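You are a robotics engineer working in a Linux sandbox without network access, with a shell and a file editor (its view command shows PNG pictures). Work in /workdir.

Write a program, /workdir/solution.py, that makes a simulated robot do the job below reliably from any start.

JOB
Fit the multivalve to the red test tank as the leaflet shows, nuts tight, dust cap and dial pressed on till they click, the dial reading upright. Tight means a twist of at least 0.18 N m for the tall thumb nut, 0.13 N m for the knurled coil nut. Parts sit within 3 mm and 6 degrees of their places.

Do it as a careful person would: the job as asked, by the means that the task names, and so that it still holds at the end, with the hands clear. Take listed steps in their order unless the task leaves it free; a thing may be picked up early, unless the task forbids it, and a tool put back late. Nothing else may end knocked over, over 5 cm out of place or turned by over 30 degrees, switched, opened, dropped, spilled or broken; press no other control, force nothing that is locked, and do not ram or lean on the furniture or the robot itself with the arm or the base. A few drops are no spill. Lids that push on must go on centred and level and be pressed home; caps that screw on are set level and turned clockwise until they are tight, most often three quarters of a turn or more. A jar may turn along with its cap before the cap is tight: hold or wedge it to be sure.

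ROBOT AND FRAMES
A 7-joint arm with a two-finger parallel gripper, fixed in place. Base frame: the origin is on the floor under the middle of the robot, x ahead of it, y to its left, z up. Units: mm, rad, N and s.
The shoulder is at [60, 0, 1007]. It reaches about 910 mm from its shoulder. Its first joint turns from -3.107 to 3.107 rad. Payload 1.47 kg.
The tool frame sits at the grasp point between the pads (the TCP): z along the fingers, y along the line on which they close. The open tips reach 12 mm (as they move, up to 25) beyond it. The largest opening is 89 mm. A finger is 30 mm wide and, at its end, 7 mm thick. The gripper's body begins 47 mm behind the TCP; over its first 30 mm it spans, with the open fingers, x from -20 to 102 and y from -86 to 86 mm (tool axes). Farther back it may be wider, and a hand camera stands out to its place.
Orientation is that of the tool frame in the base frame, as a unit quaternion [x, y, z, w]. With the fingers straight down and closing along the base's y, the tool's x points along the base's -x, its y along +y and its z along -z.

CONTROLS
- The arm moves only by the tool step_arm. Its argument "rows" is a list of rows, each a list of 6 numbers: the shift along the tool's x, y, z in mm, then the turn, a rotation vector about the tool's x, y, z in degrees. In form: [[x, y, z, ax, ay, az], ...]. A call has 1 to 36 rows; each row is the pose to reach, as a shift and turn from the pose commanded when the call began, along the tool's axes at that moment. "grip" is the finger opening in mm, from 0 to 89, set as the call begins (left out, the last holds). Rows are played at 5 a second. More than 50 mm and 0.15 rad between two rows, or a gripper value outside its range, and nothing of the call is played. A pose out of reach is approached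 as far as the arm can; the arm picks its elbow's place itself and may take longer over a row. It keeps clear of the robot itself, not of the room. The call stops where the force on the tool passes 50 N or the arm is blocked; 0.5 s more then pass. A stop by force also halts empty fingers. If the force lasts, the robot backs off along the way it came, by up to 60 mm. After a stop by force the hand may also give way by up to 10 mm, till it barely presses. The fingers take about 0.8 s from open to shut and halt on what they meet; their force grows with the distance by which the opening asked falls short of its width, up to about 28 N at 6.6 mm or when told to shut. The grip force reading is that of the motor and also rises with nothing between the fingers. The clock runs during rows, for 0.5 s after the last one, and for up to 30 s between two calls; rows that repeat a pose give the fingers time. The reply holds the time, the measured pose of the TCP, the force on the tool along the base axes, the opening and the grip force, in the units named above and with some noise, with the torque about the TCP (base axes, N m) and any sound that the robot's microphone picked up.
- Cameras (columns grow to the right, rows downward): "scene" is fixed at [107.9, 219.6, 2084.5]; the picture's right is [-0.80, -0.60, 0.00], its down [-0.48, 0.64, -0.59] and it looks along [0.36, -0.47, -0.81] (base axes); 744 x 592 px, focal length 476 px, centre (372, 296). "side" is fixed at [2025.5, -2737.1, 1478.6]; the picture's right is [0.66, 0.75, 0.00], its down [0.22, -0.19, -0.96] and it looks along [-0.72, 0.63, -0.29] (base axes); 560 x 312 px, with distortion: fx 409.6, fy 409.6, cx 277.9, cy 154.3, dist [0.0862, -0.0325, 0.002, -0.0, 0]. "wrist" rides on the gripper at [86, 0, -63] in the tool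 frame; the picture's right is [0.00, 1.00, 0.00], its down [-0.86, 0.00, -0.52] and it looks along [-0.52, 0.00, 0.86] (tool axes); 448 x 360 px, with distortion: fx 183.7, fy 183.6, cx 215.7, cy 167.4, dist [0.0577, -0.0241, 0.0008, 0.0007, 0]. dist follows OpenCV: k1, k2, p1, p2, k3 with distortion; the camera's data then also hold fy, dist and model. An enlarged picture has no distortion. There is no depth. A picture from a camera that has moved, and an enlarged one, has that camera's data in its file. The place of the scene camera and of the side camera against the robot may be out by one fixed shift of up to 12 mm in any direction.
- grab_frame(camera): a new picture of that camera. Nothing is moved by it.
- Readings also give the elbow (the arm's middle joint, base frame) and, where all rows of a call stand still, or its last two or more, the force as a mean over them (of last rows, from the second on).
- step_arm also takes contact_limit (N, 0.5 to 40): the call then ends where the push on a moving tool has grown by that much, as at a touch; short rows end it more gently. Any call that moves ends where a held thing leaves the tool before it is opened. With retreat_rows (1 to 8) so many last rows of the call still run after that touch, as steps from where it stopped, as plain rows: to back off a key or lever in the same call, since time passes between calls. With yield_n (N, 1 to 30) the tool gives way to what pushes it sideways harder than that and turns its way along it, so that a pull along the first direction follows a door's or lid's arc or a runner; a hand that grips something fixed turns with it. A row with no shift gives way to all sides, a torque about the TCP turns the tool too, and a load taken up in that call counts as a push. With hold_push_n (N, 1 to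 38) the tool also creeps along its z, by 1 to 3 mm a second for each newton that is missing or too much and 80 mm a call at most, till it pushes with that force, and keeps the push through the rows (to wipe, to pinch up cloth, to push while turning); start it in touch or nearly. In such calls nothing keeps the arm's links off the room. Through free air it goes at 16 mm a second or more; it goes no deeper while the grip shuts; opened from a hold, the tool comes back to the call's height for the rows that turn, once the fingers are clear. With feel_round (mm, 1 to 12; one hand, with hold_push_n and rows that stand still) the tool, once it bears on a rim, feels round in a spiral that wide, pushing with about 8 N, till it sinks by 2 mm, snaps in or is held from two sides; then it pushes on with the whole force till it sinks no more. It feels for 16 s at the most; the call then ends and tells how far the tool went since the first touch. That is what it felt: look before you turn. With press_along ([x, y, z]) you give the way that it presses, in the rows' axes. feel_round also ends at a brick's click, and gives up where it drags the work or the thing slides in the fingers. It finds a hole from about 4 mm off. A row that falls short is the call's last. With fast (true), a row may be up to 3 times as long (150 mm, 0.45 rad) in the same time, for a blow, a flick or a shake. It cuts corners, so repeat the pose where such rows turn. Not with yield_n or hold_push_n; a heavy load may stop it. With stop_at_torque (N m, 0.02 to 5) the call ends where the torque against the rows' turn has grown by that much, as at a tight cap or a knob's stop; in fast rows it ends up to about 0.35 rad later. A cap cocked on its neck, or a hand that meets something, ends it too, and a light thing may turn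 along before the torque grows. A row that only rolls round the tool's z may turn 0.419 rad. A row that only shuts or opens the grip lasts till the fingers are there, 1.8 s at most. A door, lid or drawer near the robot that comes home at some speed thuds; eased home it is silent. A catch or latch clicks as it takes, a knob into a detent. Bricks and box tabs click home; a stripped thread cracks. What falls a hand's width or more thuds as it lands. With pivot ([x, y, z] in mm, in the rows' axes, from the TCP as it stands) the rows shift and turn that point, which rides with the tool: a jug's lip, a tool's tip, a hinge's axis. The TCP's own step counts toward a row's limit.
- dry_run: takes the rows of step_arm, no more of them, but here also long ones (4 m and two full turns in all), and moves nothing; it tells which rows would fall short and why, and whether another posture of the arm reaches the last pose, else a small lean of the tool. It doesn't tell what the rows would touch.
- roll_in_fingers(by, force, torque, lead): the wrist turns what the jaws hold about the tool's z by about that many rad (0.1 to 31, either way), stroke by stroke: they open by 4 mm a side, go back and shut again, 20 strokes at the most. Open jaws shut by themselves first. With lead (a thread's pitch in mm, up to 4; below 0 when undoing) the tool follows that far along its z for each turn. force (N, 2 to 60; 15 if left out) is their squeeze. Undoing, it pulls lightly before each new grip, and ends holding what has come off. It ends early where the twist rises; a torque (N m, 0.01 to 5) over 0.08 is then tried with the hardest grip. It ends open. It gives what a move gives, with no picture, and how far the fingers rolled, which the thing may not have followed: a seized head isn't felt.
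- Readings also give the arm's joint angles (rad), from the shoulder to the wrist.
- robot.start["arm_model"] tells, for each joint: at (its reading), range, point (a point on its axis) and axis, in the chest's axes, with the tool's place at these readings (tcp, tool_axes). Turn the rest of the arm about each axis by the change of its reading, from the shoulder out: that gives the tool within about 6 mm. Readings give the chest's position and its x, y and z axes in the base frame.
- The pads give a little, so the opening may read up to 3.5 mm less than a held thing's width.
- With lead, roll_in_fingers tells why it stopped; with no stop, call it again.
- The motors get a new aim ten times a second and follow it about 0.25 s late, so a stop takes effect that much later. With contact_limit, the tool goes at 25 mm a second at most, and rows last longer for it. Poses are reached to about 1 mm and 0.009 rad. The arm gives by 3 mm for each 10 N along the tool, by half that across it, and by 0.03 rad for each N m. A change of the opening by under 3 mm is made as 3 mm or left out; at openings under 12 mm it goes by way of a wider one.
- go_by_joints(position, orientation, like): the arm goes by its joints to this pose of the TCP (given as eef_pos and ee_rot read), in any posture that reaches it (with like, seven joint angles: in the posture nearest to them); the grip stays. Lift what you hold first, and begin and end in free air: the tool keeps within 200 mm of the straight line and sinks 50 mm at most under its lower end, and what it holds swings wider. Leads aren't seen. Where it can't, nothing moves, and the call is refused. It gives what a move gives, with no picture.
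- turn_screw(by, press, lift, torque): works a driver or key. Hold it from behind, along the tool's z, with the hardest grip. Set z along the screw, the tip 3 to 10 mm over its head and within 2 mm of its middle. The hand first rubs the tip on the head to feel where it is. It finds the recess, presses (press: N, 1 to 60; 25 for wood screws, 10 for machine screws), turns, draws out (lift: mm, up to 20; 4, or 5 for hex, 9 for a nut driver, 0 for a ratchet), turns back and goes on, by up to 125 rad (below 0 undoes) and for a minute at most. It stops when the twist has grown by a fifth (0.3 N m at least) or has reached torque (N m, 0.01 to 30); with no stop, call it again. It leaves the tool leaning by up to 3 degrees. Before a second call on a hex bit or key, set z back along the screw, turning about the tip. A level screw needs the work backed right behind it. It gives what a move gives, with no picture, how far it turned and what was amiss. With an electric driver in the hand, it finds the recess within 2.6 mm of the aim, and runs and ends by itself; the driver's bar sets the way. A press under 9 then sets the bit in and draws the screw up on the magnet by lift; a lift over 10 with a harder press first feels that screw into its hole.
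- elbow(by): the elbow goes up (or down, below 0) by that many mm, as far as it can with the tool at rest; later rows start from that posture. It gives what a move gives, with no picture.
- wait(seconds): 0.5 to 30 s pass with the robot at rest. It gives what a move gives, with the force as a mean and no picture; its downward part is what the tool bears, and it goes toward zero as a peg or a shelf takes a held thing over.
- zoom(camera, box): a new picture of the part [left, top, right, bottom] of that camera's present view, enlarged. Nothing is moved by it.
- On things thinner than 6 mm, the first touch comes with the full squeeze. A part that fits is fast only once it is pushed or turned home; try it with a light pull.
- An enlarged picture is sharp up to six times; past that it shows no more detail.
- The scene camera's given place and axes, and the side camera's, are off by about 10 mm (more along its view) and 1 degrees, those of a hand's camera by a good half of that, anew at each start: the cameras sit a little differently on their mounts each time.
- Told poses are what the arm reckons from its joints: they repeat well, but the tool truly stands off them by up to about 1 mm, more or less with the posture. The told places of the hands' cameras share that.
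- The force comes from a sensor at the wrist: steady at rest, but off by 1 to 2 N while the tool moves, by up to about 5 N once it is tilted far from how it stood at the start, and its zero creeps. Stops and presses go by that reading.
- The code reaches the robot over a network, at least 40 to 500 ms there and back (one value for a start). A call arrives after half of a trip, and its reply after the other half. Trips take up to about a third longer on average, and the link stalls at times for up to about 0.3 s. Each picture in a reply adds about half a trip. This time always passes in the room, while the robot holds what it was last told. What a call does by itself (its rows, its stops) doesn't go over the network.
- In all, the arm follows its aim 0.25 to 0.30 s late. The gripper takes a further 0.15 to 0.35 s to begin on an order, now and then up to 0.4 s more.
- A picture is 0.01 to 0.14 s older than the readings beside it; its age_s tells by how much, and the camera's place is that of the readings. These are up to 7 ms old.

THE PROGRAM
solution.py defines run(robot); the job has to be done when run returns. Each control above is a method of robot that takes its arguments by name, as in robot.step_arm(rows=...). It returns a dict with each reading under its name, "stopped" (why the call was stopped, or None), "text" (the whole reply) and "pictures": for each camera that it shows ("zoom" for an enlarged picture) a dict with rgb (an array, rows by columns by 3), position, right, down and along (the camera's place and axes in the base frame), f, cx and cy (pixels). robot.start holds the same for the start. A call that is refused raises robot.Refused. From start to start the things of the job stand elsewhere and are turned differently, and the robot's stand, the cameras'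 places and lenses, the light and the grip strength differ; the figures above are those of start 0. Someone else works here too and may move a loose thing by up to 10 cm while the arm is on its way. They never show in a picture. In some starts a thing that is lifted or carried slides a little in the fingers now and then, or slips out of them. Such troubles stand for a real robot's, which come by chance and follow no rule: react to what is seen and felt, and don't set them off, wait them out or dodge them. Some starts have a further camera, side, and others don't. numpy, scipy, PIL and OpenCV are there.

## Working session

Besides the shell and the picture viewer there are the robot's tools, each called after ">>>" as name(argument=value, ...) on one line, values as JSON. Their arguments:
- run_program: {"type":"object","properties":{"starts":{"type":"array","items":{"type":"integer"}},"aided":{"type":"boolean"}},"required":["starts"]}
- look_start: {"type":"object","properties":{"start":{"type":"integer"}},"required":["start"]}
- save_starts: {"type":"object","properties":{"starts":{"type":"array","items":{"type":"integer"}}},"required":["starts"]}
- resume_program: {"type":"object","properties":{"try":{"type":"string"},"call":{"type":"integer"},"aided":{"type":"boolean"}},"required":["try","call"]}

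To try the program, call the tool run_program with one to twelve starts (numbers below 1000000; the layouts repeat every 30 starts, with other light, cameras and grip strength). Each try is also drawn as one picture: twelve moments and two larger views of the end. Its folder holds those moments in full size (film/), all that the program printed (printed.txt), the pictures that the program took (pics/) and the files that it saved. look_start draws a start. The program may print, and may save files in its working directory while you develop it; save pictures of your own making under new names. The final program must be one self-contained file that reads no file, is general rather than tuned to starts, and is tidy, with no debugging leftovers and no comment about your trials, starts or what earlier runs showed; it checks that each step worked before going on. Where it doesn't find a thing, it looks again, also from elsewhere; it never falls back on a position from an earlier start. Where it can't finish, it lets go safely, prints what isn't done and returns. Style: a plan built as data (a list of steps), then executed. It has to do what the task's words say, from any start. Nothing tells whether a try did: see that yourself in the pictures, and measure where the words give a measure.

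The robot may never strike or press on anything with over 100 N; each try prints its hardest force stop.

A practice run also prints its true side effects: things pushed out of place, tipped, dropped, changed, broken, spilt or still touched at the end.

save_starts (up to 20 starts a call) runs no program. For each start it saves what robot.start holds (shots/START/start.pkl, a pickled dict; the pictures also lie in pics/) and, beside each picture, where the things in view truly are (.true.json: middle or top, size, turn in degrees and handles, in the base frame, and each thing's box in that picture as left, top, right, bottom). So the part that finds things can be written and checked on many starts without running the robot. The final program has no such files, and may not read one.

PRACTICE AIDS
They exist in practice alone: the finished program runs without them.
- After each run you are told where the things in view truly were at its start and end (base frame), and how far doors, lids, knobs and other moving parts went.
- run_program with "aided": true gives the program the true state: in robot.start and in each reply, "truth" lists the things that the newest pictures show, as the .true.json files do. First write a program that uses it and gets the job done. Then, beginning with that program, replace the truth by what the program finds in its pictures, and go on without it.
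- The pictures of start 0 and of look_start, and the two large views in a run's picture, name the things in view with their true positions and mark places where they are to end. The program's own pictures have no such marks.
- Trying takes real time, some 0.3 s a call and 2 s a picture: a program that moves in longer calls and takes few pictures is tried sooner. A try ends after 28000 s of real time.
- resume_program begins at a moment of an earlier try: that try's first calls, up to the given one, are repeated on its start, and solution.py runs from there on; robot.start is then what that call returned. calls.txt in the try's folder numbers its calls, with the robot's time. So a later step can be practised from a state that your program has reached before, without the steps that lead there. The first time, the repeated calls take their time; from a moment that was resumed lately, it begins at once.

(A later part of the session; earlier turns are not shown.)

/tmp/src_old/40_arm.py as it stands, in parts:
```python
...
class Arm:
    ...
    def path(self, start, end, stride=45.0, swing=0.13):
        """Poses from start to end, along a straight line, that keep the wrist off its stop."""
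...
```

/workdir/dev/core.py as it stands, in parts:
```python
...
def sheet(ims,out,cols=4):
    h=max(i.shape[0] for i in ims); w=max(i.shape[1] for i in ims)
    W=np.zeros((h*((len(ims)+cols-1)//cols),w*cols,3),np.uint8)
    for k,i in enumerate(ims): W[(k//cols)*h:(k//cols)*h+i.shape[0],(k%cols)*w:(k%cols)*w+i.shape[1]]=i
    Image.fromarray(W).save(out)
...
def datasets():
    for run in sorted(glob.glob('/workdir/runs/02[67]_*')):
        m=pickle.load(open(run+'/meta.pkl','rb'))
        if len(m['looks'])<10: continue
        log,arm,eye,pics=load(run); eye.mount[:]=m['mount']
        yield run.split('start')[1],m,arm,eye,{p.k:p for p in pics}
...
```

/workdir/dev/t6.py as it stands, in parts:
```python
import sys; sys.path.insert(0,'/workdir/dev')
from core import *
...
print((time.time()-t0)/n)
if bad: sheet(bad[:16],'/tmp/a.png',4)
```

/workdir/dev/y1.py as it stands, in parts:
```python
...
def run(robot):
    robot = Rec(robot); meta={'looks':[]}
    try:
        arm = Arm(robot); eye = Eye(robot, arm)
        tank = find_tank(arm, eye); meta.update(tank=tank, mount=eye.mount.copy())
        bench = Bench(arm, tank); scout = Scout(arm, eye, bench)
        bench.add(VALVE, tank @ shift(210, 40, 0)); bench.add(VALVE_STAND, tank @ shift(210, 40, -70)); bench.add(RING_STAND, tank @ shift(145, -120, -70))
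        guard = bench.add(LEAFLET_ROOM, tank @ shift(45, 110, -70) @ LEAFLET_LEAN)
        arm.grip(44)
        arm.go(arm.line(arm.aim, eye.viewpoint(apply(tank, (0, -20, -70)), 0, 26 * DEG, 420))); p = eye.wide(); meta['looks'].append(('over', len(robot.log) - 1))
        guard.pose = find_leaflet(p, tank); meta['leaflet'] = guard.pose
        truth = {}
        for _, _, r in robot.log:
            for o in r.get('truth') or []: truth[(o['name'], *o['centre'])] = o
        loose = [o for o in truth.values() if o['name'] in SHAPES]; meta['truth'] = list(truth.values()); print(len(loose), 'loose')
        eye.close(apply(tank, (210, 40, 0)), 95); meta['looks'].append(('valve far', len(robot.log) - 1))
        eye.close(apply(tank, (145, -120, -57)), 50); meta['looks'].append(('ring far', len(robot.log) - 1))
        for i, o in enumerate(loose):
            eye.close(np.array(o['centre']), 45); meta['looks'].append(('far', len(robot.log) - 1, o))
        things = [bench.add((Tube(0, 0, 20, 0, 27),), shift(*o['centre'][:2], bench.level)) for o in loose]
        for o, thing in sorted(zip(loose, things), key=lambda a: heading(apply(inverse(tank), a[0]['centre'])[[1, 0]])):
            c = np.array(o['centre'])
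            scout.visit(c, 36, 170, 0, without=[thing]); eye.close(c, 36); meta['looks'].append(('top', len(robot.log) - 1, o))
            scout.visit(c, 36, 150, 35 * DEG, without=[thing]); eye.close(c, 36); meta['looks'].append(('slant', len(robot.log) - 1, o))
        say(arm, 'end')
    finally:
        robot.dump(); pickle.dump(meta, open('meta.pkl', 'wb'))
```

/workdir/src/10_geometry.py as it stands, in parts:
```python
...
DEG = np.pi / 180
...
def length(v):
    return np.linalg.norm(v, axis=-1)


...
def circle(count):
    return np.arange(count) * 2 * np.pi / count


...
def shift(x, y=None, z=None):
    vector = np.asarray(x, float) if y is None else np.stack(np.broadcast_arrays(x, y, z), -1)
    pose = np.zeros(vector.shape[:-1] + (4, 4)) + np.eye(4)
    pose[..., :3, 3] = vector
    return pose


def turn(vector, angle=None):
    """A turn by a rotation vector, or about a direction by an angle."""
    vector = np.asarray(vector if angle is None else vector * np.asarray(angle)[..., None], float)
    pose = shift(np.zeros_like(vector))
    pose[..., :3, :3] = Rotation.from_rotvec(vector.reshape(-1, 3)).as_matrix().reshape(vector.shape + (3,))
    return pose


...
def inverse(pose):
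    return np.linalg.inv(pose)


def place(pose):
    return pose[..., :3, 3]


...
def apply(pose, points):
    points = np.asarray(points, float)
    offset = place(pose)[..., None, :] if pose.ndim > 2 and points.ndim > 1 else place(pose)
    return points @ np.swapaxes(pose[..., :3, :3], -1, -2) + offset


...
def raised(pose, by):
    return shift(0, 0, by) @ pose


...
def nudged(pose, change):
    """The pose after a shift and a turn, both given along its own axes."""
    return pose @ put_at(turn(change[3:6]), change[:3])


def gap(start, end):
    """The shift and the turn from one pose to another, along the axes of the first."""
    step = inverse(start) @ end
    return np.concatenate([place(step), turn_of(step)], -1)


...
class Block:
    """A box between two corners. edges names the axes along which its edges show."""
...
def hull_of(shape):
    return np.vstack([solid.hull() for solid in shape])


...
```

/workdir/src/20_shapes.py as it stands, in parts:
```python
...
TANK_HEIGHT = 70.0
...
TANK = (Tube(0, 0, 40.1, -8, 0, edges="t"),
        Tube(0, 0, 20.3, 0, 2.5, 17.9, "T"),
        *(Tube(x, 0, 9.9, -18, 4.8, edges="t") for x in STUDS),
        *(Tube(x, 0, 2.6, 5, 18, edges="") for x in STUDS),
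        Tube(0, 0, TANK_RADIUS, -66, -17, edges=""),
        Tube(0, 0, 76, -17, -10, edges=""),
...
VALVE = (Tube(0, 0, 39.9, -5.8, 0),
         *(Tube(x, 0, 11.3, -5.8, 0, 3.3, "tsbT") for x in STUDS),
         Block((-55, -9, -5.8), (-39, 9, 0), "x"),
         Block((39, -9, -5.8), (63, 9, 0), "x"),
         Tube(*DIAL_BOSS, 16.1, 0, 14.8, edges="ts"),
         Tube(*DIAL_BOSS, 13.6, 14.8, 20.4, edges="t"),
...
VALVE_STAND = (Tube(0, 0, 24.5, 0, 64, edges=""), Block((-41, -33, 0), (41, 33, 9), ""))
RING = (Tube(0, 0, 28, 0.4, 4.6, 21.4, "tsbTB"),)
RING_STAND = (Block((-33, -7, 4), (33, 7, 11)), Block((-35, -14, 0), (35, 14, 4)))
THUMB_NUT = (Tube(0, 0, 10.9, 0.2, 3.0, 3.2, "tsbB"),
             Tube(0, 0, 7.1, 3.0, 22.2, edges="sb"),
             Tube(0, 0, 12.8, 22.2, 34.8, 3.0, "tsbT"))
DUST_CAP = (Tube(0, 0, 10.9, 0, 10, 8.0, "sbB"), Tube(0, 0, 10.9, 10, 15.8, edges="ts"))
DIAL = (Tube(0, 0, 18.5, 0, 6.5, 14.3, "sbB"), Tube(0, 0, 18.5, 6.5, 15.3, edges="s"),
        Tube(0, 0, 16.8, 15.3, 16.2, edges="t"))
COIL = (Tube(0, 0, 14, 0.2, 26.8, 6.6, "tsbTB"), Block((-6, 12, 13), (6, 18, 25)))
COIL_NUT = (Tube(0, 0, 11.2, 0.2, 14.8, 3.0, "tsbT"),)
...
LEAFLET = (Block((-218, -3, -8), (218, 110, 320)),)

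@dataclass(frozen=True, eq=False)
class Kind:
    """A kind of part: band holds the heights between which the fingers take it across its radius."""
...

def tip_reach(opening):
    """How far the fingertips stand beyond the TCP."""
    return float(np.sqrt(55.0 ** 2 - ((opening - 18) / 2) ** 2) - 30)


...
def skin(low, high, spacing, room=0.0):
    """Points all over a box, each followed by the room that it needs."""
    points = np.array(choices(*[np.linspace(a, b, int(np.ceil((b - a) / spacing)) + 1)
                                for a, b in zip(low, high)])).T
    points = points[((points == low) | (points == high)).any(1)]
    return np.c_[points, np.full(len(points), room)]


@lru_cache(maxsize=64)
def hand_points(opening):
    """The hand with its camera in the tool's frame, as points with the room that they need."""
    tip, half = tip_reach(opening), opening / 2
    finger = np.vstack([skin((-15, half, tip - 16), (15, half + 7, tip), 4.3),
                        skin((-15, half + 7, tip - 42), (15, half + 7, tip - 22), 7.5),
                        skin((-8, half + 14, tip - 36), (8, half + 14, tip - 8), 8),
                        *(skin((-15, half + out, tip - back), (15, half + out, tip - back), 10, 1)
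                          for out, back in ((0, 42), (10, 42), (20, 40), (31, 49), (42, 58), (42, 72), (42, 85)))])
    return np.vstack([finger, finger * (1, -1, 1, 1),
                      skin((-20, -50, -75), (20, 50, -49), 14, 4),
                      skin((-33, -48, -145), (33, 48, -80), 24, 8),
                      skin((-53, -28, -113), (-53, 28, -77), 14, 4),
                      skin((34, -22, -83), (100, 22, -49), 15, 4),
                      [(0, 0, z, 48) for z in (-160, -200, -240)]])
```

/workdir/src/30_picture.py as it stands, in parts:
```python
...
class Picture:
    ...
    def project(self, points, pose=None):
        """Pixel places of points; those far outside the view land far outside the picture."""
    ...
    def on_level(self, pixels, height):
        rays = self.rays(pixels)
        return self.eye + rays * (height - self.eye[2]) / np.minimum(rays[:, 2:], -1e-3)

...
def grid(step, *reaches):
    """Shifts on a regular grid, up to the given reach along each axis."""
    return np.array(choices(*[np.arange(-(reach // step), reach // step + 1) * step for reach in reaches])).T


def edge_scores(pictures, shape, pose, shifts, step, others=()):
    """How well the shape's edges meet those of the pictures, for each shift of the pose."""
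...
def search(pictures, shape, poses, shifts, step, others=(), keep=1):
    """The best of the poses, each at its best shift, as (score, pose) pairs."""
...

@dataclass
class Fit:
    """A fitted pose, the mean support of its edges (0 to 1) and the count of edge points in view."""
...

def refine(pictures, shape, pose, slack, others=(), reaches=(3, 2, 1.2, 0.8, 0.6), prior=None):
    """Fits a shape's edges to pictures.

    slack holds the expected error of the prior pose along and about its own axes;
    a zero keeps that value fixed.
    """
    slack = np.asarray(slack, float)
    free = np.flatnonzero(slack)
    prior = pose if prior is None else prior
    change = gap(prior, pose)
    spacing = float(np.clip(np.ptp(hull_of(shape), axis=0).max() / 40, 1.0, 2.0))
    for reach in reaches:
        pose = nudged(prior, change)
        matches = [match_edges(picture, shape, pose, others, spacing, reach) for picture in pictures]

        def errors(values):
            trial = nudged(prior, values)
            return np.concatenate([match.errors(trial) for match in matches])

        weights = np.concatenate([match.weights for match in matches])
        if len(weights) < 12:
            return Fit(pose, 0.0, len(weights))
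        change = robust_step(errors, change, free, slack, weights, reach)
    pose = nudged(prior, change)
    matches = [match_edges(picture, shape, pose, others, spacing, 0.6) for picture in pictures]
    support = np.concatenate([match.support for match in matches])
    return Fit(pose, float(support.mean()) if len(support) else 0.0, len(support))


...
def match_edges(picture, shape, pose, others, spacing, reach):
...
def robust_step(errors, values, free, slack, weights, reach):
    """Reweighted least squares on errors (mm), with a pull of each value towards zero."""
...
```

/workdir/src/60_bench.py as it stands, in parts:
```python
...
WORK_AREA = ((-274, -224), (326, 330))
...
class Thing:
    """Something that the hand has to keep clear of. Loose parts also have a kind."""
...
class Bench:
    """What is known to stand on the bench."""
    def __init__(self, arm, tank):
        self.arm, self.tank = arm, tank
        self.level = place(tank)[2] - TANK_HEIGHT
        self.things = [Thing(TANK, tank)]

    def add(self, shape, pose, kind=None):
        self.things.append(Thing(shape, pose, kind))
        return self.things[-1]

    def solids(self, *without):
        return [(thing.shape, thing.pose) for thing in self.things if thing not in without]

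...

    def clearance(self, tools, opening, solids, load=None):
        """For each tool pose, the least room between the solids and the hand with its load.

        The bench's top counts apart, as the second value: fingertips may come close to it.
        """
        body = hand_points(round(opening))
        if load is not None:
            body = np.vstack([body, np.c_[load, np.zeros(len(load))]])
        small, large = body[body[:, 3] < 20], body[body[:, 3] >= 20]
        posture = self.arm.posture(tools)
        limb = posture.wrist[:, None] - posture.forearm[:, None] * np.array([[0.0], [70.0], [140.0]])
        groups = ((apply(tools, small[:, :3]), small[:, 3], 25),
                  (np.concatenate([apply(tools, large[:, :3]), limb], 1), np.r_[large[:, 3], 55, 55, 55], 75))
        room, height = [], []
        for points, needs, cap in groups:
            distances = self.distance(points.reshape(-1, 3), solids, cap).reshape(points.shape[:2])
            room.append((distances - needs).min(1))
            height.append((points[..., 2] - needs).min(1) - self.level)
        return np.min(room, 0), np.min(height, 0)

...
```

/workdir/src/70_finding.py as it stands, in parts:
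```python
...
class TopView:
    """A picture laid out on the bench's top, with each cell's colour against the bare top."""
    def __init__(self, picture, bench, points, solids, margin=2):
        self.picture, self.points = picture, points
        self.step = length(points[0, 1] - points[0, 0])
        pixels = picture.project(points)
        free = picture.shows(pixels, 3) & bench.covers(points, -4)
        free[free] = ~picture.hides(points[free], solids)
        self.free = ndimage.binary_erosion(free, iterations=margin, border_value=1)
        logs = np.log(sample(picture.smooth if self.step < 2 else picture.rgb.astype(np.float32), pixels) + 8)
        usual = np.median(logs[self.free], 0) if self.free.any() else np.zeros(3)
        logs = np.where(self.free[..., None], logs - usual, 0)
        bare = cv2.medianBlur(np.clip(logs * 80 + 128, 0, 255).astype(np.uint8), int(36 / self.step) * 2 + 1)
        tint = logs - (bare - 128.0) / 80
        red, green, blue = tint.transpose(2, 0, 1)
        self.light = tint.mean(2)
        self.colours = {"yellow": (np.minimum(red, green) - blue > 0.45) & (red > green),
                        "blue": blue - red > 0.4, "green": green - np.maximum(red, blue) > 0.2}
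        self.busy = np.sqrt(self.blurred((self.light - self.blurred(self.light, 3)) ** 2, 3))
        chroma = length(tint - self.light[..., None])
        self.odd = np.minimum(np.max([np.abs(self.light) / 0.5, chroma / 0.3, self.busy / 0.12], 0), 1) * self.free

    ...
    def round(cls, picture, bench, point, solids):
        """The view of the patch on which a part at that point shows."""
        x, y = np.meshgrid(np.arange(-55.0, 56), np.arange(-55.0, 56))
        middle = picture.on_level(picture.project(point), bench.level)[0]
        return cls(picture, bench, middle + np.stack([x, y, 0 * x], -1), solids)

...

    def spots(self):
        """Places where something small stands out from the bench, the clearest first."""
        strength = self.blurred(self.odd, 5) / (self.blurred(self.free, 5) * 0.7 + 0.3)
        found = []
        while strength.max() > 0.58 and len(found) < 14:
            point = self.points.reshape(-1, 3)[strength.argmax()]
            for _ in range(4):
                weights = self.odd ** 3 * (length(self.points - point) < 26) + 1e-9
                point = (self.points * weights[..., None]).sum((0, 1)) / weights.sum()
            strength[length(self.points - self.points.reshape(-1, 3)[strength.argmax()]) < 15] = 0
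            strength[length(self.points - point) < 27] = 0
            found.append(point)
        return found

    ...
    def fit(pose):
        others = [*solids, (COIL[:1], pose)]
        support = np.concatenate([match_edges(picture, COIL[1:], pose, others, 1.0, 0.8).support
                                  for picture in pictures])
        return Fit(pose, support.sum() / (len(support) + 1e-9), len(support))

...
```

View /workdir/start0/pics/000_scene.png

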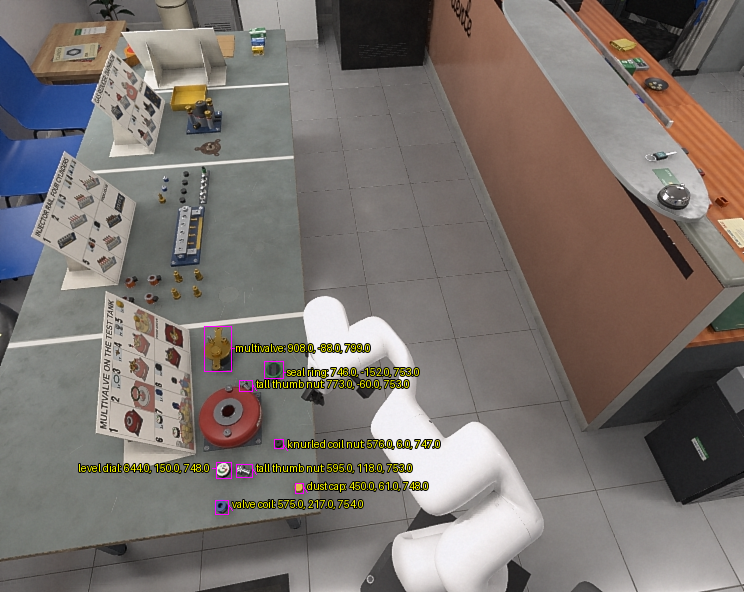

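```bash
cd /workdir && cat > /tmp/v.py <<'E'
import sys; sys.path.insert(0,'/workdir/dev')
from core import *
ims=[]
for s,m,arm,eye,P in datasets():
    k=m['looks'][0][1]; im=(255*(P[k].rgb/255.)**0.7).astype(np.uint8); cv2.putText(im,s,(4,16),0,0.55,(255,255,0),2); ims.append(im)
sheet(ims,'/tmp/a.png',4)
E
python3 /tmp/v.py; cat dev/x10.py | head -120
```

```text
def run(robot):
    robot = Rec(robot)
    try:
        arm, eye = resumed(robot, '024_start0', 197)
        tank = TANK0; eye.mount[:] = MOUNT0; valve = tank @ shift(-0.55, -0.46, 11.3)
        seat = (*COIL_POST, 33.5)
        def report():
            eye.close(apply(valve, seat) + Z * 5, 35)
            for name in ('knurled coil nut', 'valve coil'): t = truth_of(robot, name)[0]; print('   ', name, t['centre'], t['yaw'], t['tilt'], t['foot_top_z'])
        r = arm.call('step_arm', rows=[[0] * 6] * 3, hold_push_n=4, feel_round=2); say(arm, 'felt')
        r = arm.call('step_arm', rows=[[0] * 6] * 4, hold_push_n=2); say(arm, 'eased'); report()
        for k in range(3):
            r = arm.call('roll_in_fingers', by=18.8, force=15, torque=0.18, lead=0.8); say(arm, 'rolled'); print(r['joint angles']); report()
            if r['stopped']: break
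        arm.grip(0, 2); say(arm, 'grip')
        for k in range(3):
            stop = arm.step([arm.aim @ turn(Z * 0.03)] * 3); say(arm, 'twist %d %s' % (k, stop))
        arm.grip(34, 2); report()
        say(arm, 'end')
    finally:
        robot.dump()
```

View /tmp/a.png

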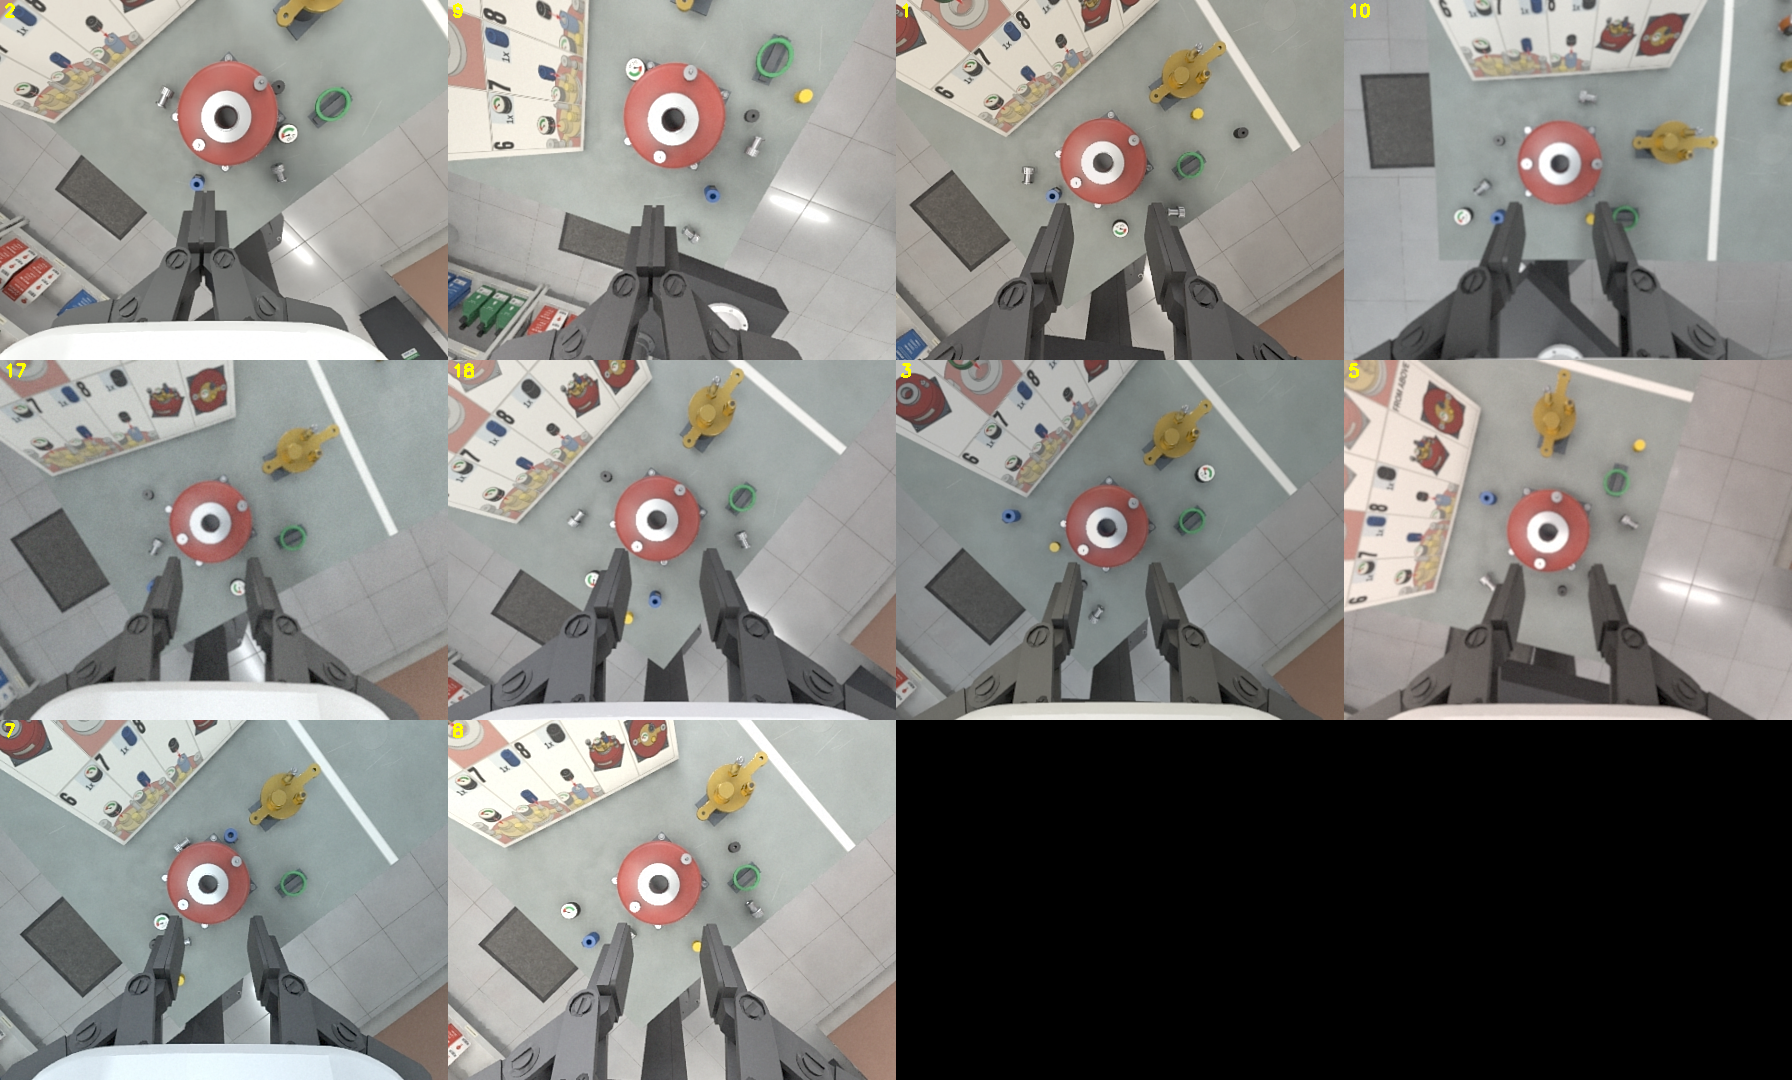

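```bash
cd /workdir && cat dev/x2.py dev/x3.py dev/x4.py | cut -c1-220
```

```text
def run(robot):
    robot = Rec(robot)
    try:
        arm = Arm(robot); eye = Eye(robot, arm)
        tank = find_tank(arm, eye)
        print('tank', tank.round(5).tolist(), eye.mount.round(5).tolist())
        t = truth_of(robot, 'seal ring')[0]
        ring = shift(t['centre'][0], t['centre'][1], place(tank)[2] - 59)
        arm.go(eye.viewpoint(place(ring), 0, 31 * DEG, 190))
        f = refine([eye.close(place(ring), 45)], RING, ring, (4, 4, 0.5, 0, 0, 0)); print('ring', place(f.pose), f.quality)
        ring = f.pose
        yaw = heading(tank[:3, 0])
        tool = lowest_roll(arm, [shift(place(ring) + Z * (tip_reach(55) - 0.5)) @ pointing_down(yaw + k * np.pi) for k in (0, 1)])
        print(arm.posture(tool)[1:])
        arm.go(shift(Z * 40) @ tool, grip=70); arm.go(tool, stride=15); say(arm, 'at ring')
        eye.close(place(ring), 50)
        for w in (58, 54):
            arm.grip(w, 2); say(arm, 'grip %d' % w); eye.close(place(ring), 50)
        held = inverse(arm.pose) @ ring
        arm.go(shift(Z * 30) @ tool, stride=15); say(arm, 'lifted')
        f = refine([eye.close(place(arm.pose @ held), 50)], RING, arm.pose @ held, (3, 3, 2, .05, .05, 0)); print('in hand', place(inverse(arm.pose @ held) @ f.pose), turn_of(inverse(arm.pose @ held) @ f.pose) / DEG, f.q
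        goal = shift(place(tank) - place(ring)) @ tool
        arm.go(put_at(tool, (*place(tool)[:2], place(goal)[2] + 40)), shift(Z * 40) @ goal); arm.go(shift(Z * 6) @ goal, stride=15); say(arm, 'over')
        eye.close(place(tank), 50)
        press(arm, -Z * 9, contact_limit=4, stride=1.5); print('goal', place(goal))
        eye.close(place(tank), 50)
        arm.grip(70); arm.go(shift(Z * 50) @ goal)
        f = refine([eye.close(place(tank), 50)], RING, tank, (3, 3, 2, .05, .05, 0), [(TANK, tank)]); print('placed', place(inverse(tank) @ f.pose), turn_of(inverse(tank) @ f.pose) / DEG, f.quality)
        valve = tank @ shift(210, 40, 0)
        arm.go(shift(Z * 110) @ goal, eye.viewpoint(place(valve), 0, 31 * DEG, 230), grip=89)
        f = refine([eye.close(place(valve), 95)], VALVE, valve, (5, 5, 2, .02, .02, .05)); print('valve', place(inverse(valve) @ f.pose), turn_of(inverse(valve) @ f.pose) / DEG, f.quality)
        print('valve', f.pose.round(5).tolist())
        say(arm, 'end')
    finally:
        robot.dump()
def run(robot):
    robot = Rec(robot)
    try:
        arm, eye = resumed(robot, '012_start0', 14)
        tank = np.array([[0.70144, 0.71273, 0.0, 729.34244], [-0.71273, 0.70144, 0.0, 36.22473], [0.0, 0.0, 1.0, 811.29496], [0.0, 0.0, 0.0, 1.0]]); eye.mount[:] = [1.32739, -0.98988, 2.43052, -0.0015, 0.00172, 0.00452]
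        ring = shift(747.37, -150.85, 752.3)
        yaw = heading(tank[:3, 0])
        tool = lowest_roll(arm, [shift(place(ring) - tank[:3, 1] * 21.3 + Z * (tip_reach(20))) @ pointing_down(yaw + k * np.pi) for k in (0, 1)])
        arm.go(shift(Z * 40) @ tool, grip=24); arm.go(shift(Z * 7) @ tool, stride=15); say(arm, 'at ring')
        press(arm, -Z * 10, contact_limit=2, stride=1.0); print('tool', place(tool))
        eye.close(place(ring), 50)
        arm.grip(0, 2); say(arm, 'grip'); eye.close(place(ring), 50)
        held = inverse(arm.pose) @ ring
        arm.go(shift(Z * 30) @ tool, stride=15); say(arm, 'lifted')
        f = refine([eye.close(place(arm.pose @ held), 50)], RING, arm.pose @ held, (3, 3, 2, .05, .05, 0)); print('in hand', rel(arm.pose @ held, f.pose), f.quality)
        held = inverse(arm.pose) @ f.pose
        goal = shift(place(tank) - place(tool @ held)) @ tool
        arm.go(put_at(tool, (*place(tool)[:2], place(goal)[2] + 40)), shift(Z * 40) @ goal); arm.go(shift(Z * 10) @ goal, stride=15); say(arm, 'over')
        eye.close(place(tank), 50)
        press(arm, -Z * 9, contact_limit=2, stride=1.0); print('goal', place(goal))
        eye.close(place(tank), 50)
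        for w in (20,):
            arm.grip(w, 2); say(arm, 'grip %d' % w); eye.close(place(tank), 50)
        arm.go(shift(Z * 50) @ goal)
        f = refine([eye.close(place(tank), 50)], RING, tank, (3, 3, 2, .05, .05, 0), [(TANK, tank)]); print('placed', rel(tank, f.pose), f.quality)
        valve = tank @ shift(210, 40, 0)
        arm.go(shift(Z * 110) @ goal, eye.viewpoint(place(valve), 0, 31 * DEG, 230), grip=89)
        f = refine([eye.close(place(valve), 95)], VALVE, valve, (5, 5, 2, .02, .02, .05)); print('valve', rel(valve, f.pose), f.quality)
        say(arm, 'end')
    finally:
        robot.dump()
def run(robot):
    robot = Rec(robot)
    try:
        arm, eye = resumed(robot, '015_start0', 33)
        tank = np.array([[0.70144, 0.71273, 0.0, 729.34244], [-0.71273, 0.70144, 0.0, 36.22473], [0.0, 0.0, 1.0, 811.29496], [0.0, 0.0, 0.0, 1.0]]); eye.mount[:] = [1.32739, -0.98988, 2.43052, -0.0015, 0.00172, 0.00452]
        valve = tank @ shift(210, 41.7, 0.7)
        lean = 39 * DEG
        # low corner of the pad at 8.5 under the flange top
        tool = shift(place(valve) - Z * 8.5) @ pointing_down(arm.bearing(place(valve))) @ turn(Y * lean) @ shift(14, 0, -tip_reach(80))
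        print(arm.posture(tool)[1:], arm.posture(shift(Z * 70) @ tool)[1:])
        r = robot.dry_run(rows=arm.rows([tool, shift(Z * 70) @ tool])); print(r['text'][:600], list(r))
        arm.go(shift(Z * 50) @ tool, grip=89); arm.go(tool, stride=10); say(arm, 'at valve')
        eye.wide()
        arm.grip(0, 2); say(arm, 'grip')
        held = inverse(arm.pose) @ valve
        f = refine([eye.wide()], VALVE, arm.pose @ held, (3, 3, 2, .05, .05, .05)); print('gripped', rel(arm.pose @ held, f.pose), f.quality)
        arm.go(shift(Z * 75) @ tool, stride=12); say(arm, 'lifted')
        f = refine([eye.wide()], VALVE, arm.pose @ held, (3, 3, 2, .05, .05, .05)); print('in hand', rel(arm.pose @ held, f.pose), f.quality)
        held = inverse(arm.pose) @ f.pose
        goal = tank @ shift(Z * 11) @ inverse(held)
        arm.go(shift(Z * 90) @ tool, shift(Z * 80) @ goal); say(arm, 'over')
        f = refine([eye.wide()], VALVE, arm.pose @ held, (3, 3, 2, .05, .05, .05)); print('in hand', rel(arm.pose @ held, f.pose), f.quality)
        s = robot.start['pictures'].get('side')
        for cam in ('side', 'scene'):
            p = Picture(robot.start['pictures'][cam]); u, v = p.project(place(tank) + Z * 40); h = 80 * p.scale_at(place(tank))
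            robot.zoom(camera=cam, box=[int(u - 1.6 * h), int(v - h), int(u + 1.6 * h), int(v + h)])
        held = inverse(arm.pose) @ f.pose
        goal = tank @ shift(Z * 11) @ inverse(held)
        arm.go(shift(Z * 65) @ goal)
        press(arm, -Z * 50, contact_limit=4, stride=5); print('goal', place(goal))
        f = refine([eye.wide()], VALVE, arm.pose @ held, (3, 3, 2, .05, .05, .05)); print('in hand', rel(arm.pose @ held, f.pose), f.quality, 'to tank', rel(tank, f.pose))
        eye.close(apply(tank, (70.3, 0, 20)), 25)
        press(arm, -Z * 20, contact_limit=4, stride=2); print('goal', place(goal))
        f = refine([eye.wide()], VALVE, arm.pose @ held, (3, 3, 2, .05, .05, .05)); print('in hand', rel(arm.pose @ held, f.pose), f.quality, 'to tank', rel(tank, f.pose))
        eye.close(apply(tank, (70.3, 0, 20)), 25)
        say(arm, 'end')
    finally:
        robot.dump()
```

```bash
cd /workdir && cat dev/x5.py dev/x6.py dev/x7.py dev/x8.py | cut -c1-220; grep -n "def push" -A22 dev/*.py | head -40
```

```text
def run(robot):
    robot = Rec(robot)
    try:
        arm, eye = resumed(robot, '016_start0', 52)
        tank = TANK0; eye.mount[:] = MOUNT0; table = place(tank)[2] - 70
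        arm.grip(89); arm.go(shift(Z * 70) @ arm.aim)
        valve = see(eye, VALVE, tank @ shift(Z * 11), (2, 2, 2, .02, .02, .02), 'valve', 90)
        nut = lying((595.5, 119, table + 12.4), 18 * DEG)
        arm.go(eye.viewpoint(place(nut), 0, 31 * DEG, 200), grip=45)
        nut = see(eye, THUMB_NUT, nut, (.5, 3, 3, .1, .05, 0), 'nut')
        head = apply(nut, (0, 0, 28.5)); h = heading(axis(nut))
        tool = shift(head[0], head[1], table + 2 + tip_reach(26)) @ pointing_down(h + np.pi * 0)
        arm.go(shift(Z * 60) @ tool); arm.go(tool, stride=15); arm.grip(0, 2); say(arm, 'gripped')
        held = inverse(arm.pose) @ nut
        arm.go(shift(Z * 30) @ tool, stride=15)
        held = inverse(arm.pose) @ see(eye, THUMB_NUT, arm.pose @ held, (2, 2, 2, .1, .1, 0), 'in hand')
        spot = apply(tank, (-170, -90, -70)); b = arm.bearing(spot)
        put = put_at(turn(Z * (b + 120 * DEG - h)) @ tool, (spot[0], spot[1], place(tool)[2]))
        arm.go(shift(Z * 50) @ tool, shift(Z * 50) @ put, shift(Z * 6) @ put)
        press(arm, -Z * 9, contact_limit=2, stride=1.5); print(place(put))
        nut = arm.pose @ held
        arm.grip(45, 2); arm.go(shift(Z * 50) @ put)
        nut = see(eye, THUMB_NUT, nut, (.5, 3, 3, .1, .05, 0), 'laid')
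        head = apply(nut, (0, 0, 28.5)); h = heading(axis(nut))
        lean = 55 * DEG
        tool = shift(head) @ pointing_down(h + np.pi) @ turn(Y * lean) @ shift(10, 0, -tip_reach(26) + 7.5)
        print('low corner', apply(tool, (-15, 0, tip_reach(26)))[2] - table, arm.posture(tool)[1:])
        arm.go(shift(Z * 70) @ tool); arm.go(tool, stride=12); say(arm, 'at nut'); eye.wide(); arm.grip(0, 2); say(arm, 'gripped')
        held = inverse(arm.pose) @ nut
        arm.go(shift(Z * 30) @ tool, stride=15)
        held = inverse(arm.pose) @ see(eye, THUMB_NUT, arm.pose @ held, (2, 2, 2, .1, .1, 0), 'in hand')
        puts = [shift(spot) @ turn(Z * y * DEG) @ inverse(held) for y in range(0, 360, 15)]
        put = min(puts, key=lambda t: abs(wrap(arm.angles(t)[1] - b + 90 * DEG))); print(arm.posture(put)[1:], 'camera', place(eye.camera(put))[2] - table)
        arm.go(shift(Z * 30) @ put, shift(Z * 8) @ put)
        held = inverse(arm.pose) @ see(eye, THUMB_NUT, arm.pose @ held, (2, 2, 2, .1, .1, 0), 'in hand')
        press(arm, -Z * 12, contact_limit=2, stride=1.5); print(place(put))
        nut = arm.pose @ held; print('stands', place(nut) - spot, axis(nut))
        arm.grip(45, 2); arm.go(arm.aim @ shift(0, 0, -40), shift(Z * 30) @ arm.aim @ shift(0, 0, -40))
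        nut = shift(nut[0, 3], nut[1, 3], table)
        tool = shift(place(nut) + Z * (6 + tip_reach(26))) @ pointing_down(b)
        arm.go(shift(Z * 50) @ tool)
        nut = see(eye, THUMB_NUT, nut, (3, 3, .5, 0, 0, 0), 'upright')
        tool = shift(place(nut) + Z * (6 + tip_reach(26))) @ pointing_down(b)
        arm.go(shift(Z * 20) @ tool); arm.go(tool, stride=10); arm.grip(0, 2); say(arm, 'gripped')
        held = inverse(arm.pose) @ nut
        arm.go(shift(Z * 30) @ tool, stride=15)
        held = inverse(arm.pose) @ see(eye, THUMB_NUT, arm.pose @ held, (2, 2, 2, .1, .1, 0), 'in hand')
        print('held', held.round(5).tolist())
        stud = apply(tank, (STUDS[1], 0, 18))
        goal = shift(stud) @ pointing_down(arm.bearing(stud)) @ turn(Y * 2 * DEG) @ shift(0, 0, -6 - tip_reach(26)); print(arm.posture(goal)[1:])
        arm.go(shift(Z * 160) @ tool, shift(Z * 50) @ goal @ turn(Y * 6 * DEG)); say(arm, 'over')
        arm.go(shift(Z * 6) @ goal); say(arm, 'over')
        see(eye, THUMB_NUT, arm.pose @ held, (2, 2, 2, .1, .1, 0), 'in hand', 40)
        say(arm, 'end')
    finally:
        robot.dump()
def run(robot):
    robot = Rec(robot)
    try:
        arm, eye = resumed(robot, '018_start0', 89)
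        tank = TANK0; eye.mount[:] = MOUNT0
        stud = apply(tank, (STUDS[1], 0, 18))
        print(arm.reply['text'])
        press(arm, -Z * 12, contact_limit=3, stride=1.5)
        eye.close(stud + Z * 10, 35)
        arm.step([arm.aim] * 3, hold_push_n=8); say(arm, 'pushed')
        eye.close(stud + Z * 10, 35)
        for k in range(4):
            r = arm.call('roll_in_fingers', by=6.3, force=15, torque=0.25, lead=0.8); say(arm, 'rolled')
            print([ (k, v) for k, v in r.items() if k not in KNOWN and k not in ('text', 'pictures')], r['joint angles'])
            eye.close(stud + Z * 10, 35)
            print(truth_of(robot, 'tall thumb nut'))
        say(arm, 'end')
    finally:
        robot.dump()
def run(robot):
    robot = Rec(robot)
    try:
        arm, eye = resumed(robot, '019_start0', 101)
        tank = TANK0; eye.mount[:] = MOUNT0
        stud = apply(tank, (STUDS[1], 0, 18))
        def nut(): 
            eye.close(stud + Z * 10, 35); t = truth_of(robot, 'tall thumb nut')[-1]; print('   nut', t['centre'], t['yaw'], t['foot_top_z'])
        r = arm.call('roll_in_fingers', by=12.6, force=15, torque=0.25, lead=1.0); say(arm, 'rolled')
        print(r['stopped'], r['joint angles']); nut()
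        arm.grip(0, 2); say(arm, 'grip')
        for k in range(6):
            stop = arm.step([arm.aim @ turn(Z * 0.03)] * 3); say(arm, 'twist %d %s' % (k, stop))
        arm.grip(37, 2); nut()
        say(arm, 'end')
    finally:
        robot.dump()
def run(robot):
    robot = Rec(robot)
    try:
        arm, eye = resumed(robot, '022_start0', 124)
        tank = TANK0; eye.mount[:] = MOUNT0; table = place(tank)[2] - 70
        valve = tank @ shift(-0.55, -0.46, 11.3); vyaw = heading(valve[:3, 0])
        def fetch(name, shape, width, tips, seat, yaw_on_valve, keyed):
            t = truth_of(robot, name)[0]
            part = shift(t['centre'][0] + 0.6, t['centre'][1] + 1.2, table) @ turn(Z * t['yaw'] * DEG)
            gy = vyaw + yaw_on_valve * DEG
            py = gy + (t['yaw'] * DEG - vyaw if keyed else 0)
            tool = shift(place(part) + Z * (tips + tip_reach(width))) @ pointing_down(py)
            arm.go(put_at(tool, (*place(tool)[:2], 920)), grip=width + 16); arm.go(shift(Z * 45) @ tool)
            part = see(eye, shape, part, (3, 3, .3, 0, 0, 0), name)
            tool = shift(place(part) + Z * (tips + tip_reach(width))) @ pointing_down(py)
            arm.go(tool, stride=12); arm.grip(0, 2); say(arm, 'gripped')
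            held = inverse(arm.pose) @ part
            arm.go(shift(Z * 30) @ tool, stride=15)
            held = inverse(arm.pose) @ see(eye, shape, arm.pose @ held, (2, 2, 1, .05, .05, 0), 'in hand')
            goal = pointing_down(gy); goal = put_at(goal, apply(valve, seat) - place(goal @ held))
            arm.go(put_at(tool, (*place(tool)[:2], place(goal)[2] + 50)), shift(Z * 50) @ goal)
            return goal
        def report(name): t = truth_of(robot, name)[0]; print('   ', name, t['centre'], t['yaw'], t['tilt'], t['foot_top_z'])
        for name, shape, width, tips, seat, yaw, keyed in (('dust cap', DUST_CAP, 22, 4, (*FILLER, 11), -50, 0), ('level dial', DIAL, 37, 3, (*DIAL_BOSS, 14.8), 0, 1)):
            if name == 'dust cap': goal = arm.aim
            else:
                goal = fetch(name, shape, width, tips, seat, yaw, keyed); print('goal', place(goal))
                arm.go(shift(Z * 12) @ goal); eye.close(apply(valve, seat) + Z * 10, 35)
                press(arm, -Z * 18, contact_limit=3, stride=1.5)
            push(arm, (4, 8), arm.force)
            eye.close(apply(valve, seat) + Z * 10, 35); report(name)
            arm.grip(width + 8, 2); arm.go(shift(Z * 30) @ goal); eye.close(apply(valve, seat) + Z * 10, 35); report(name)
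            top = put_at(goal, apply(valve, seat) + Z * (16 + tip_reach(0)))
            arm.go(shift(Z * 14) @ top, grip=0); print('top', place(top))
            press(arm, -Z * 18, contact_limit=3, stride=1.5)
            push(arm, (8, 16, 22, 28, 34, 38, 42), arm.force)
            arm.go(shift(Z * 30) @ top); arm.grip(50);  eye.close(apply(valve, seat) + Z * 10, 35); report(name)
        say(arm, 'end')
    finally:
        robot.dump()
```

```bash
cd /workdir && python3 - <<'E'
import re
p='src/20_shapes.py'; s=open(p).read()
a=s.index('@dataclass(frozen=True, eq=False)\nclass Kind'); b=s.index('def tip_reach')
s=s[:a]+'''# The work place beyond the white line, in the tank's frame.
NEXT_PLACE = (Block((350, -230, -70), (900, 500, -25), ""), Block((380, 70, -70), (900, 500, 230), ""))


@dataclass(frozen=True, eq=False)
class Kind:
    """A kind of part: band holds the heights between which the fingers take it across its radius."""
    name: str
    shape: tuple
    radius: float
    height: float
    band: tuple
    colour: str
    keyed: bool = False


SEAL = Kind("seal ring", RING, 28.0, 5.0, (0.0, 5.0), "green")
BODY = Kind("multivalve", VALVE, 39.7, 40.0, (-5.8, 0.0), "yellow", keyed=True)
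NUT = Kind("thumb nut", THUMB_NUT, 12.6, 35.0, (22.0, 35.0), "grey")
CAP = Kind("dust cap", DUST_CAP, 10.9, 15.8, (0.0, 15.8), "yellow")
GAUGE = Kind("dial", DIAL, 18.5, 16.2, (0.0, 16.2), "grey", keyed=True)
MAGNET = Kind("coil", COIL, 14.0, 27.0, (13.0, 25.0), "blue", keyed=True)
KNOB = Kind("coil nut", COIL_NUT, 11.3, 15.0, (0.0, 15.0), "grey")
SMALL_KINDS = (SEAL, NUT, CAP, GAUGE, MAGNET, KNOB)


'''+s[b:]
s=s.replace('''def hand_points(opening):
    """The hand with its camera in the tool's frame, as points with the room that they need."""
    tip, half = tip_reach(opening), opening / 2
    finger = np.vstack([skin((-15, half, tip - 16), (15, half + 7, tip), 4.3),
''','''def hand_points(opening, width):
    """The hand with its camera in the tool's frame, as points with the room that they need.

    The fingers are taken both at the opening and shut to the width.
    """
    tip, half = tip_reach(opening), opening / 2
    finger = np.vstack([skin((-15, half, tip - 16), (15, half + 7, tip), 4.3),
                        skin((-15, width / 2, tip_reach(width)), (15, width / 2 + 7, tip_reach(width)), 4.3),
''')
open(p,'w').write(s)

p='src/30_picture.py'; s=open(p).read()
a=s.index('def refine'); b=s.index('@dataclass\nclass Match')
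s=s[:a]+'''def refine(pictures, shape, prior, slack, others=(), reaches=(3, 2, 1.2, 0.8, 0.6), axes=None):
    """Fits a shape's edges to pictures.

    slack holds the expected error of the prior pose along and about its own axes, or along and
    about those of the frame given as axes; a zero keeps that value fixed.
    """
    slack = np.asarray(slack, float)
    frame = prior if axes is None else axes
    inside = inverse(frame) @ prior
    change = np.zeros(6)
    spacing = float(np.clip(np.ptp(hull_of(shape), axis=0).max() / 40, 1.0, 2.0))

    def moved(values):
        return nudged(frame, values) @ inside

    def errors(values):
        return np.concatenate([match.errors(moved(values)) for match in matches])

    for reach in reaches:
        matches = [match_edges(picture, shape, moved(change), others, spacing, reach) for picture in pictures]
        weights = np.concatenate([match.weights for match in matches])
        if len(weights) < 12:
            return Fit(moved(change), 0.0, len(weights))
        change = robust_step(errors, change, np.flatnonzero(slack), slack, weights, reach)
    matches = [match_edges(picture, shape, moved(change), others, spacing, 0.6) for picture in pictures]
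    support = np.concatenate([match.support for match in matches])
    return Fit(moved(change), float(support.mean()) if len(support) else 0.0, len(support))


def locate(picture, shape, pose, shifts, slack, others=(), starts=5, axes=None):
    """Fits a shape near a pose, starting anew from each of the most promising shifts."""
    scores = edge_scores([picture], shape, pose, shifts, 0.75, others)
    fits = []
    while len(fits) < starts and scores.max() > 0:
        best = shift(shifts[scores.argmax()])
        scores[length(shifts - place(best)) < 1.4] = 0
        fits.append(refine([picture], shape, best @ pose, slack, others, (1.0, 0.7, 0.6),
                           None if axes is None else best @ axes))
    return max(fits, key=lambda fit: fit.evidence, default=Fit(pose, 0.0, 0))


'''+s[b:]
open(p,'w').write(s)

p='src/60_bench.py'; s=open(p).read()
s=s.replace("self.things = [Thing(TANK, tank)]","self.things = [Thing(TANK, tank), Thing(NEXT_PLACE, tank)]")
s=s.replace('''    def solids(self, *without):''','''    def parts(self, kinds=SMALL_KINDS):
        return [thing for thing in self.things if thing.kind in kinds]

    def solids(self, *without):''')
s=s.replace("def clearance(self, tools, opening, solids, load=None):","def clearance(self, tools, opening, solids, load=None, width=None):")
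s=s.replace("body = hand_points(round(opening))","body = hand_points(round(opening), round(width or opening))")
open(p,'w').write(s)

p='src/70_finding.py'; s=open(p).read()
s=s.replace('''        tint = logs - (bare - 128.0) / 80
''','''        tint = logs - (bare - 128.0) / 80
        self.brass = logs[..., :2].min(2) - logs[..., 2] > 0.45
        self.dark = logs.mean(2) < -0.38
''')
s=s.replace('''    def spots(self):''','''    def patch(self, mask):
        """The middle and the area of the mask's largest patch."""
        labels, _ = ndimage.label(ndimage.binary_closing(mask, iterations=int(8 / self.step)))
        sizes = np.bincount(labels[labels > 0], minlength=1)
        return self.points[labels == sizes.argmax()].mean(0), sizes.max() * self.step ** 2

    def spots(self):''')
s=s.replace('''@dataclass
class Sighting''','''def fit_upright(picture, shape, point, solids):
    """Fits a large upright thing of any yaw near the point."""
    tries = search([picture], shape, shift(point) @ turn(Z, circle(40)), grid(3, 27, 27, 0), 3, solids, keep=4)
    return max((refine([picture], shape, pose, (6, 6, 1, 0.01, 0.01, 0.1), solids, (4, 3, 2, 1.2, 0.8))
                for _, pose in tries), key=lambda fit: fit.evidence)


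@dataclass
class Sighting''')
open(p,'w').write(s)
E
cat > dev/t7.py <<'E'
import sys; sys.path.insert(0,'/workdir/dev')
from core import *
import time
ims=[]
for s,m,arm,eye,P in datasets():
    bench=Bench(arm,m['tank']); bench.add(LEAFLET,m['leaflet']); tank=m['tank']
    L={l[0]:P[l[1]] for l in m['looks']}
    x, y = np.meshgrid(*(np.arange(low, high, 2.0) for low, high in zip(*WORK_AREA)))
    cells = apply(tank, np.stack([x, y, 0 * x - TANK_HEIGHT], -1))
    t0=time.time(); view=TopView(L['over'],bench,cells,bench.solids()); t1=time.time()
    c,a=view.patch(view.brass); p=L['over'].on_level(L['over'].project(c),bench.level+70)[0]
    f=fit_upright(L['valve far'],VALVE,p,bench.solids()); t2=time.time()
    print(s,'valve',int(a),apply(inverse(tank),p)[:2],gap(tank,f.pose)[[0,1,2]],round(gap(tank,f.pose)[5]/DEG,1),round(f.quality,2),end=' | ')
    bench.add(VALVE,f.pose); bench.add(VALVE_STAND,raised(f.pose,-70))
    view=TopView(L['over'],bench,cells,bench.solids())
    c,a=view.patch(view.dark)
    g=fit_upright(L['ring far'],RING_STAND,c,bench.solids())
    print(int(a),apply(inverse(tank),c)[:2],gap(tank,g.pose)[[0,1,2]],round(gap(tank,g.pose)[5]/DEG,1),round(g.quality,2),round(t1-t0,2),round(t2-t1,2))
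    bench.add(RING_STAND,g.pose); view=TopView(L['over'],bench,cells,bench.solids())
    im=np.dstack([view.odd*255,view.odd*255,view.odd*255+(~view.free)*90]).clip(0,255).astype(np.uint8).copy()
    for sp in view.spots():
        q=(apply(inverse(tank),sp)[:2]-WORK_AREA[0])/2; cv2.circle(im,(int(q[0]),int(q[1])),12,(255,0,0),1)
    ims.append(im[::-1])
sheet(ims,'/tmp/a.png',5)
E
python3 dev/t7.py
```

```text
2 valve 1079 [161.12  33.04] [170.07  22.7   -0.05] 13.7 0.12 | 3995 [  10.87 -130.29] [ -16.54 -156.86  -70.  ] -0.9 0.0 0.13 0.35
9 valve 544 [  94.28 -164.17] [ 103.98 -151.79   -0.  ] 142.8 0.18 | 2324 [ 152.62 -118.57] [ 140.91 -107.18  -70.03] 179.6 0.24 0.1 0.31
1 valve 8360 [207.67  39.78] [211.8   40.36   0.35] -0.1 0.69 | 3664 [ 141.9  -121.58] [ 142.18 -120.43  -70.04] -179.9 0.42 0.12 0.41
10 valve 7939 [206.03  39.78] [211.69  40.14  -0.23] 0.0 0.65 | 2927 [ 157.38 -117.62] [ 146.67 -120.33  -70.1 ] -0.2 0.46 0.13 0.41
17 valve 7976 [206.76  40.22] [211.36  40.33  -0.23] 0.0 0.65 | 3280 [ 142.51 -124.56] [ 144.51 -120.09  -70.09] 180.0 0.48 0.12 0.4
18 valve 8127 [206.71  40.18] [211.22  40.59  -0.23] -0.0 0.68 | 2771 [ 143.88 -120.63] [ 144.33 -119.82  -70.01] 0.1 0.52 0.12 0.35
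3 valve 8187 [207.31  40.8 ] [211.6   40.91   0.25] -0.0 0.68 | 2943 [ 143.9  -121.01] [ 141.78 -119.2   -70.01] -180.0 0.45 0.12 0.38
5 valve 7967 [206.39  41.35] [209.89  41.84  -0.47] 0.0 0.61 | 2467 [ 142.67 -118.63] [ 142.96 -116.56  -69.91] -179.8 0.39 0.13 0.39
7 valve 8120 [207.08  39.76] [210.92  40.01  -0.24] -0.0 0.7 | 3172 [ 144.   -123.07] [ 141.22 -109.49  -70.02] 0.3 0.26 0.13 0.39
8 valve 8151 [208.39  40.24] [212.7   40.37   0.64] -0.1 0.69 | 5547 [ 129.3  -144.61] [ 143.32 -120.18  -70.01] -0.2 0.48 0.11 0.34
```

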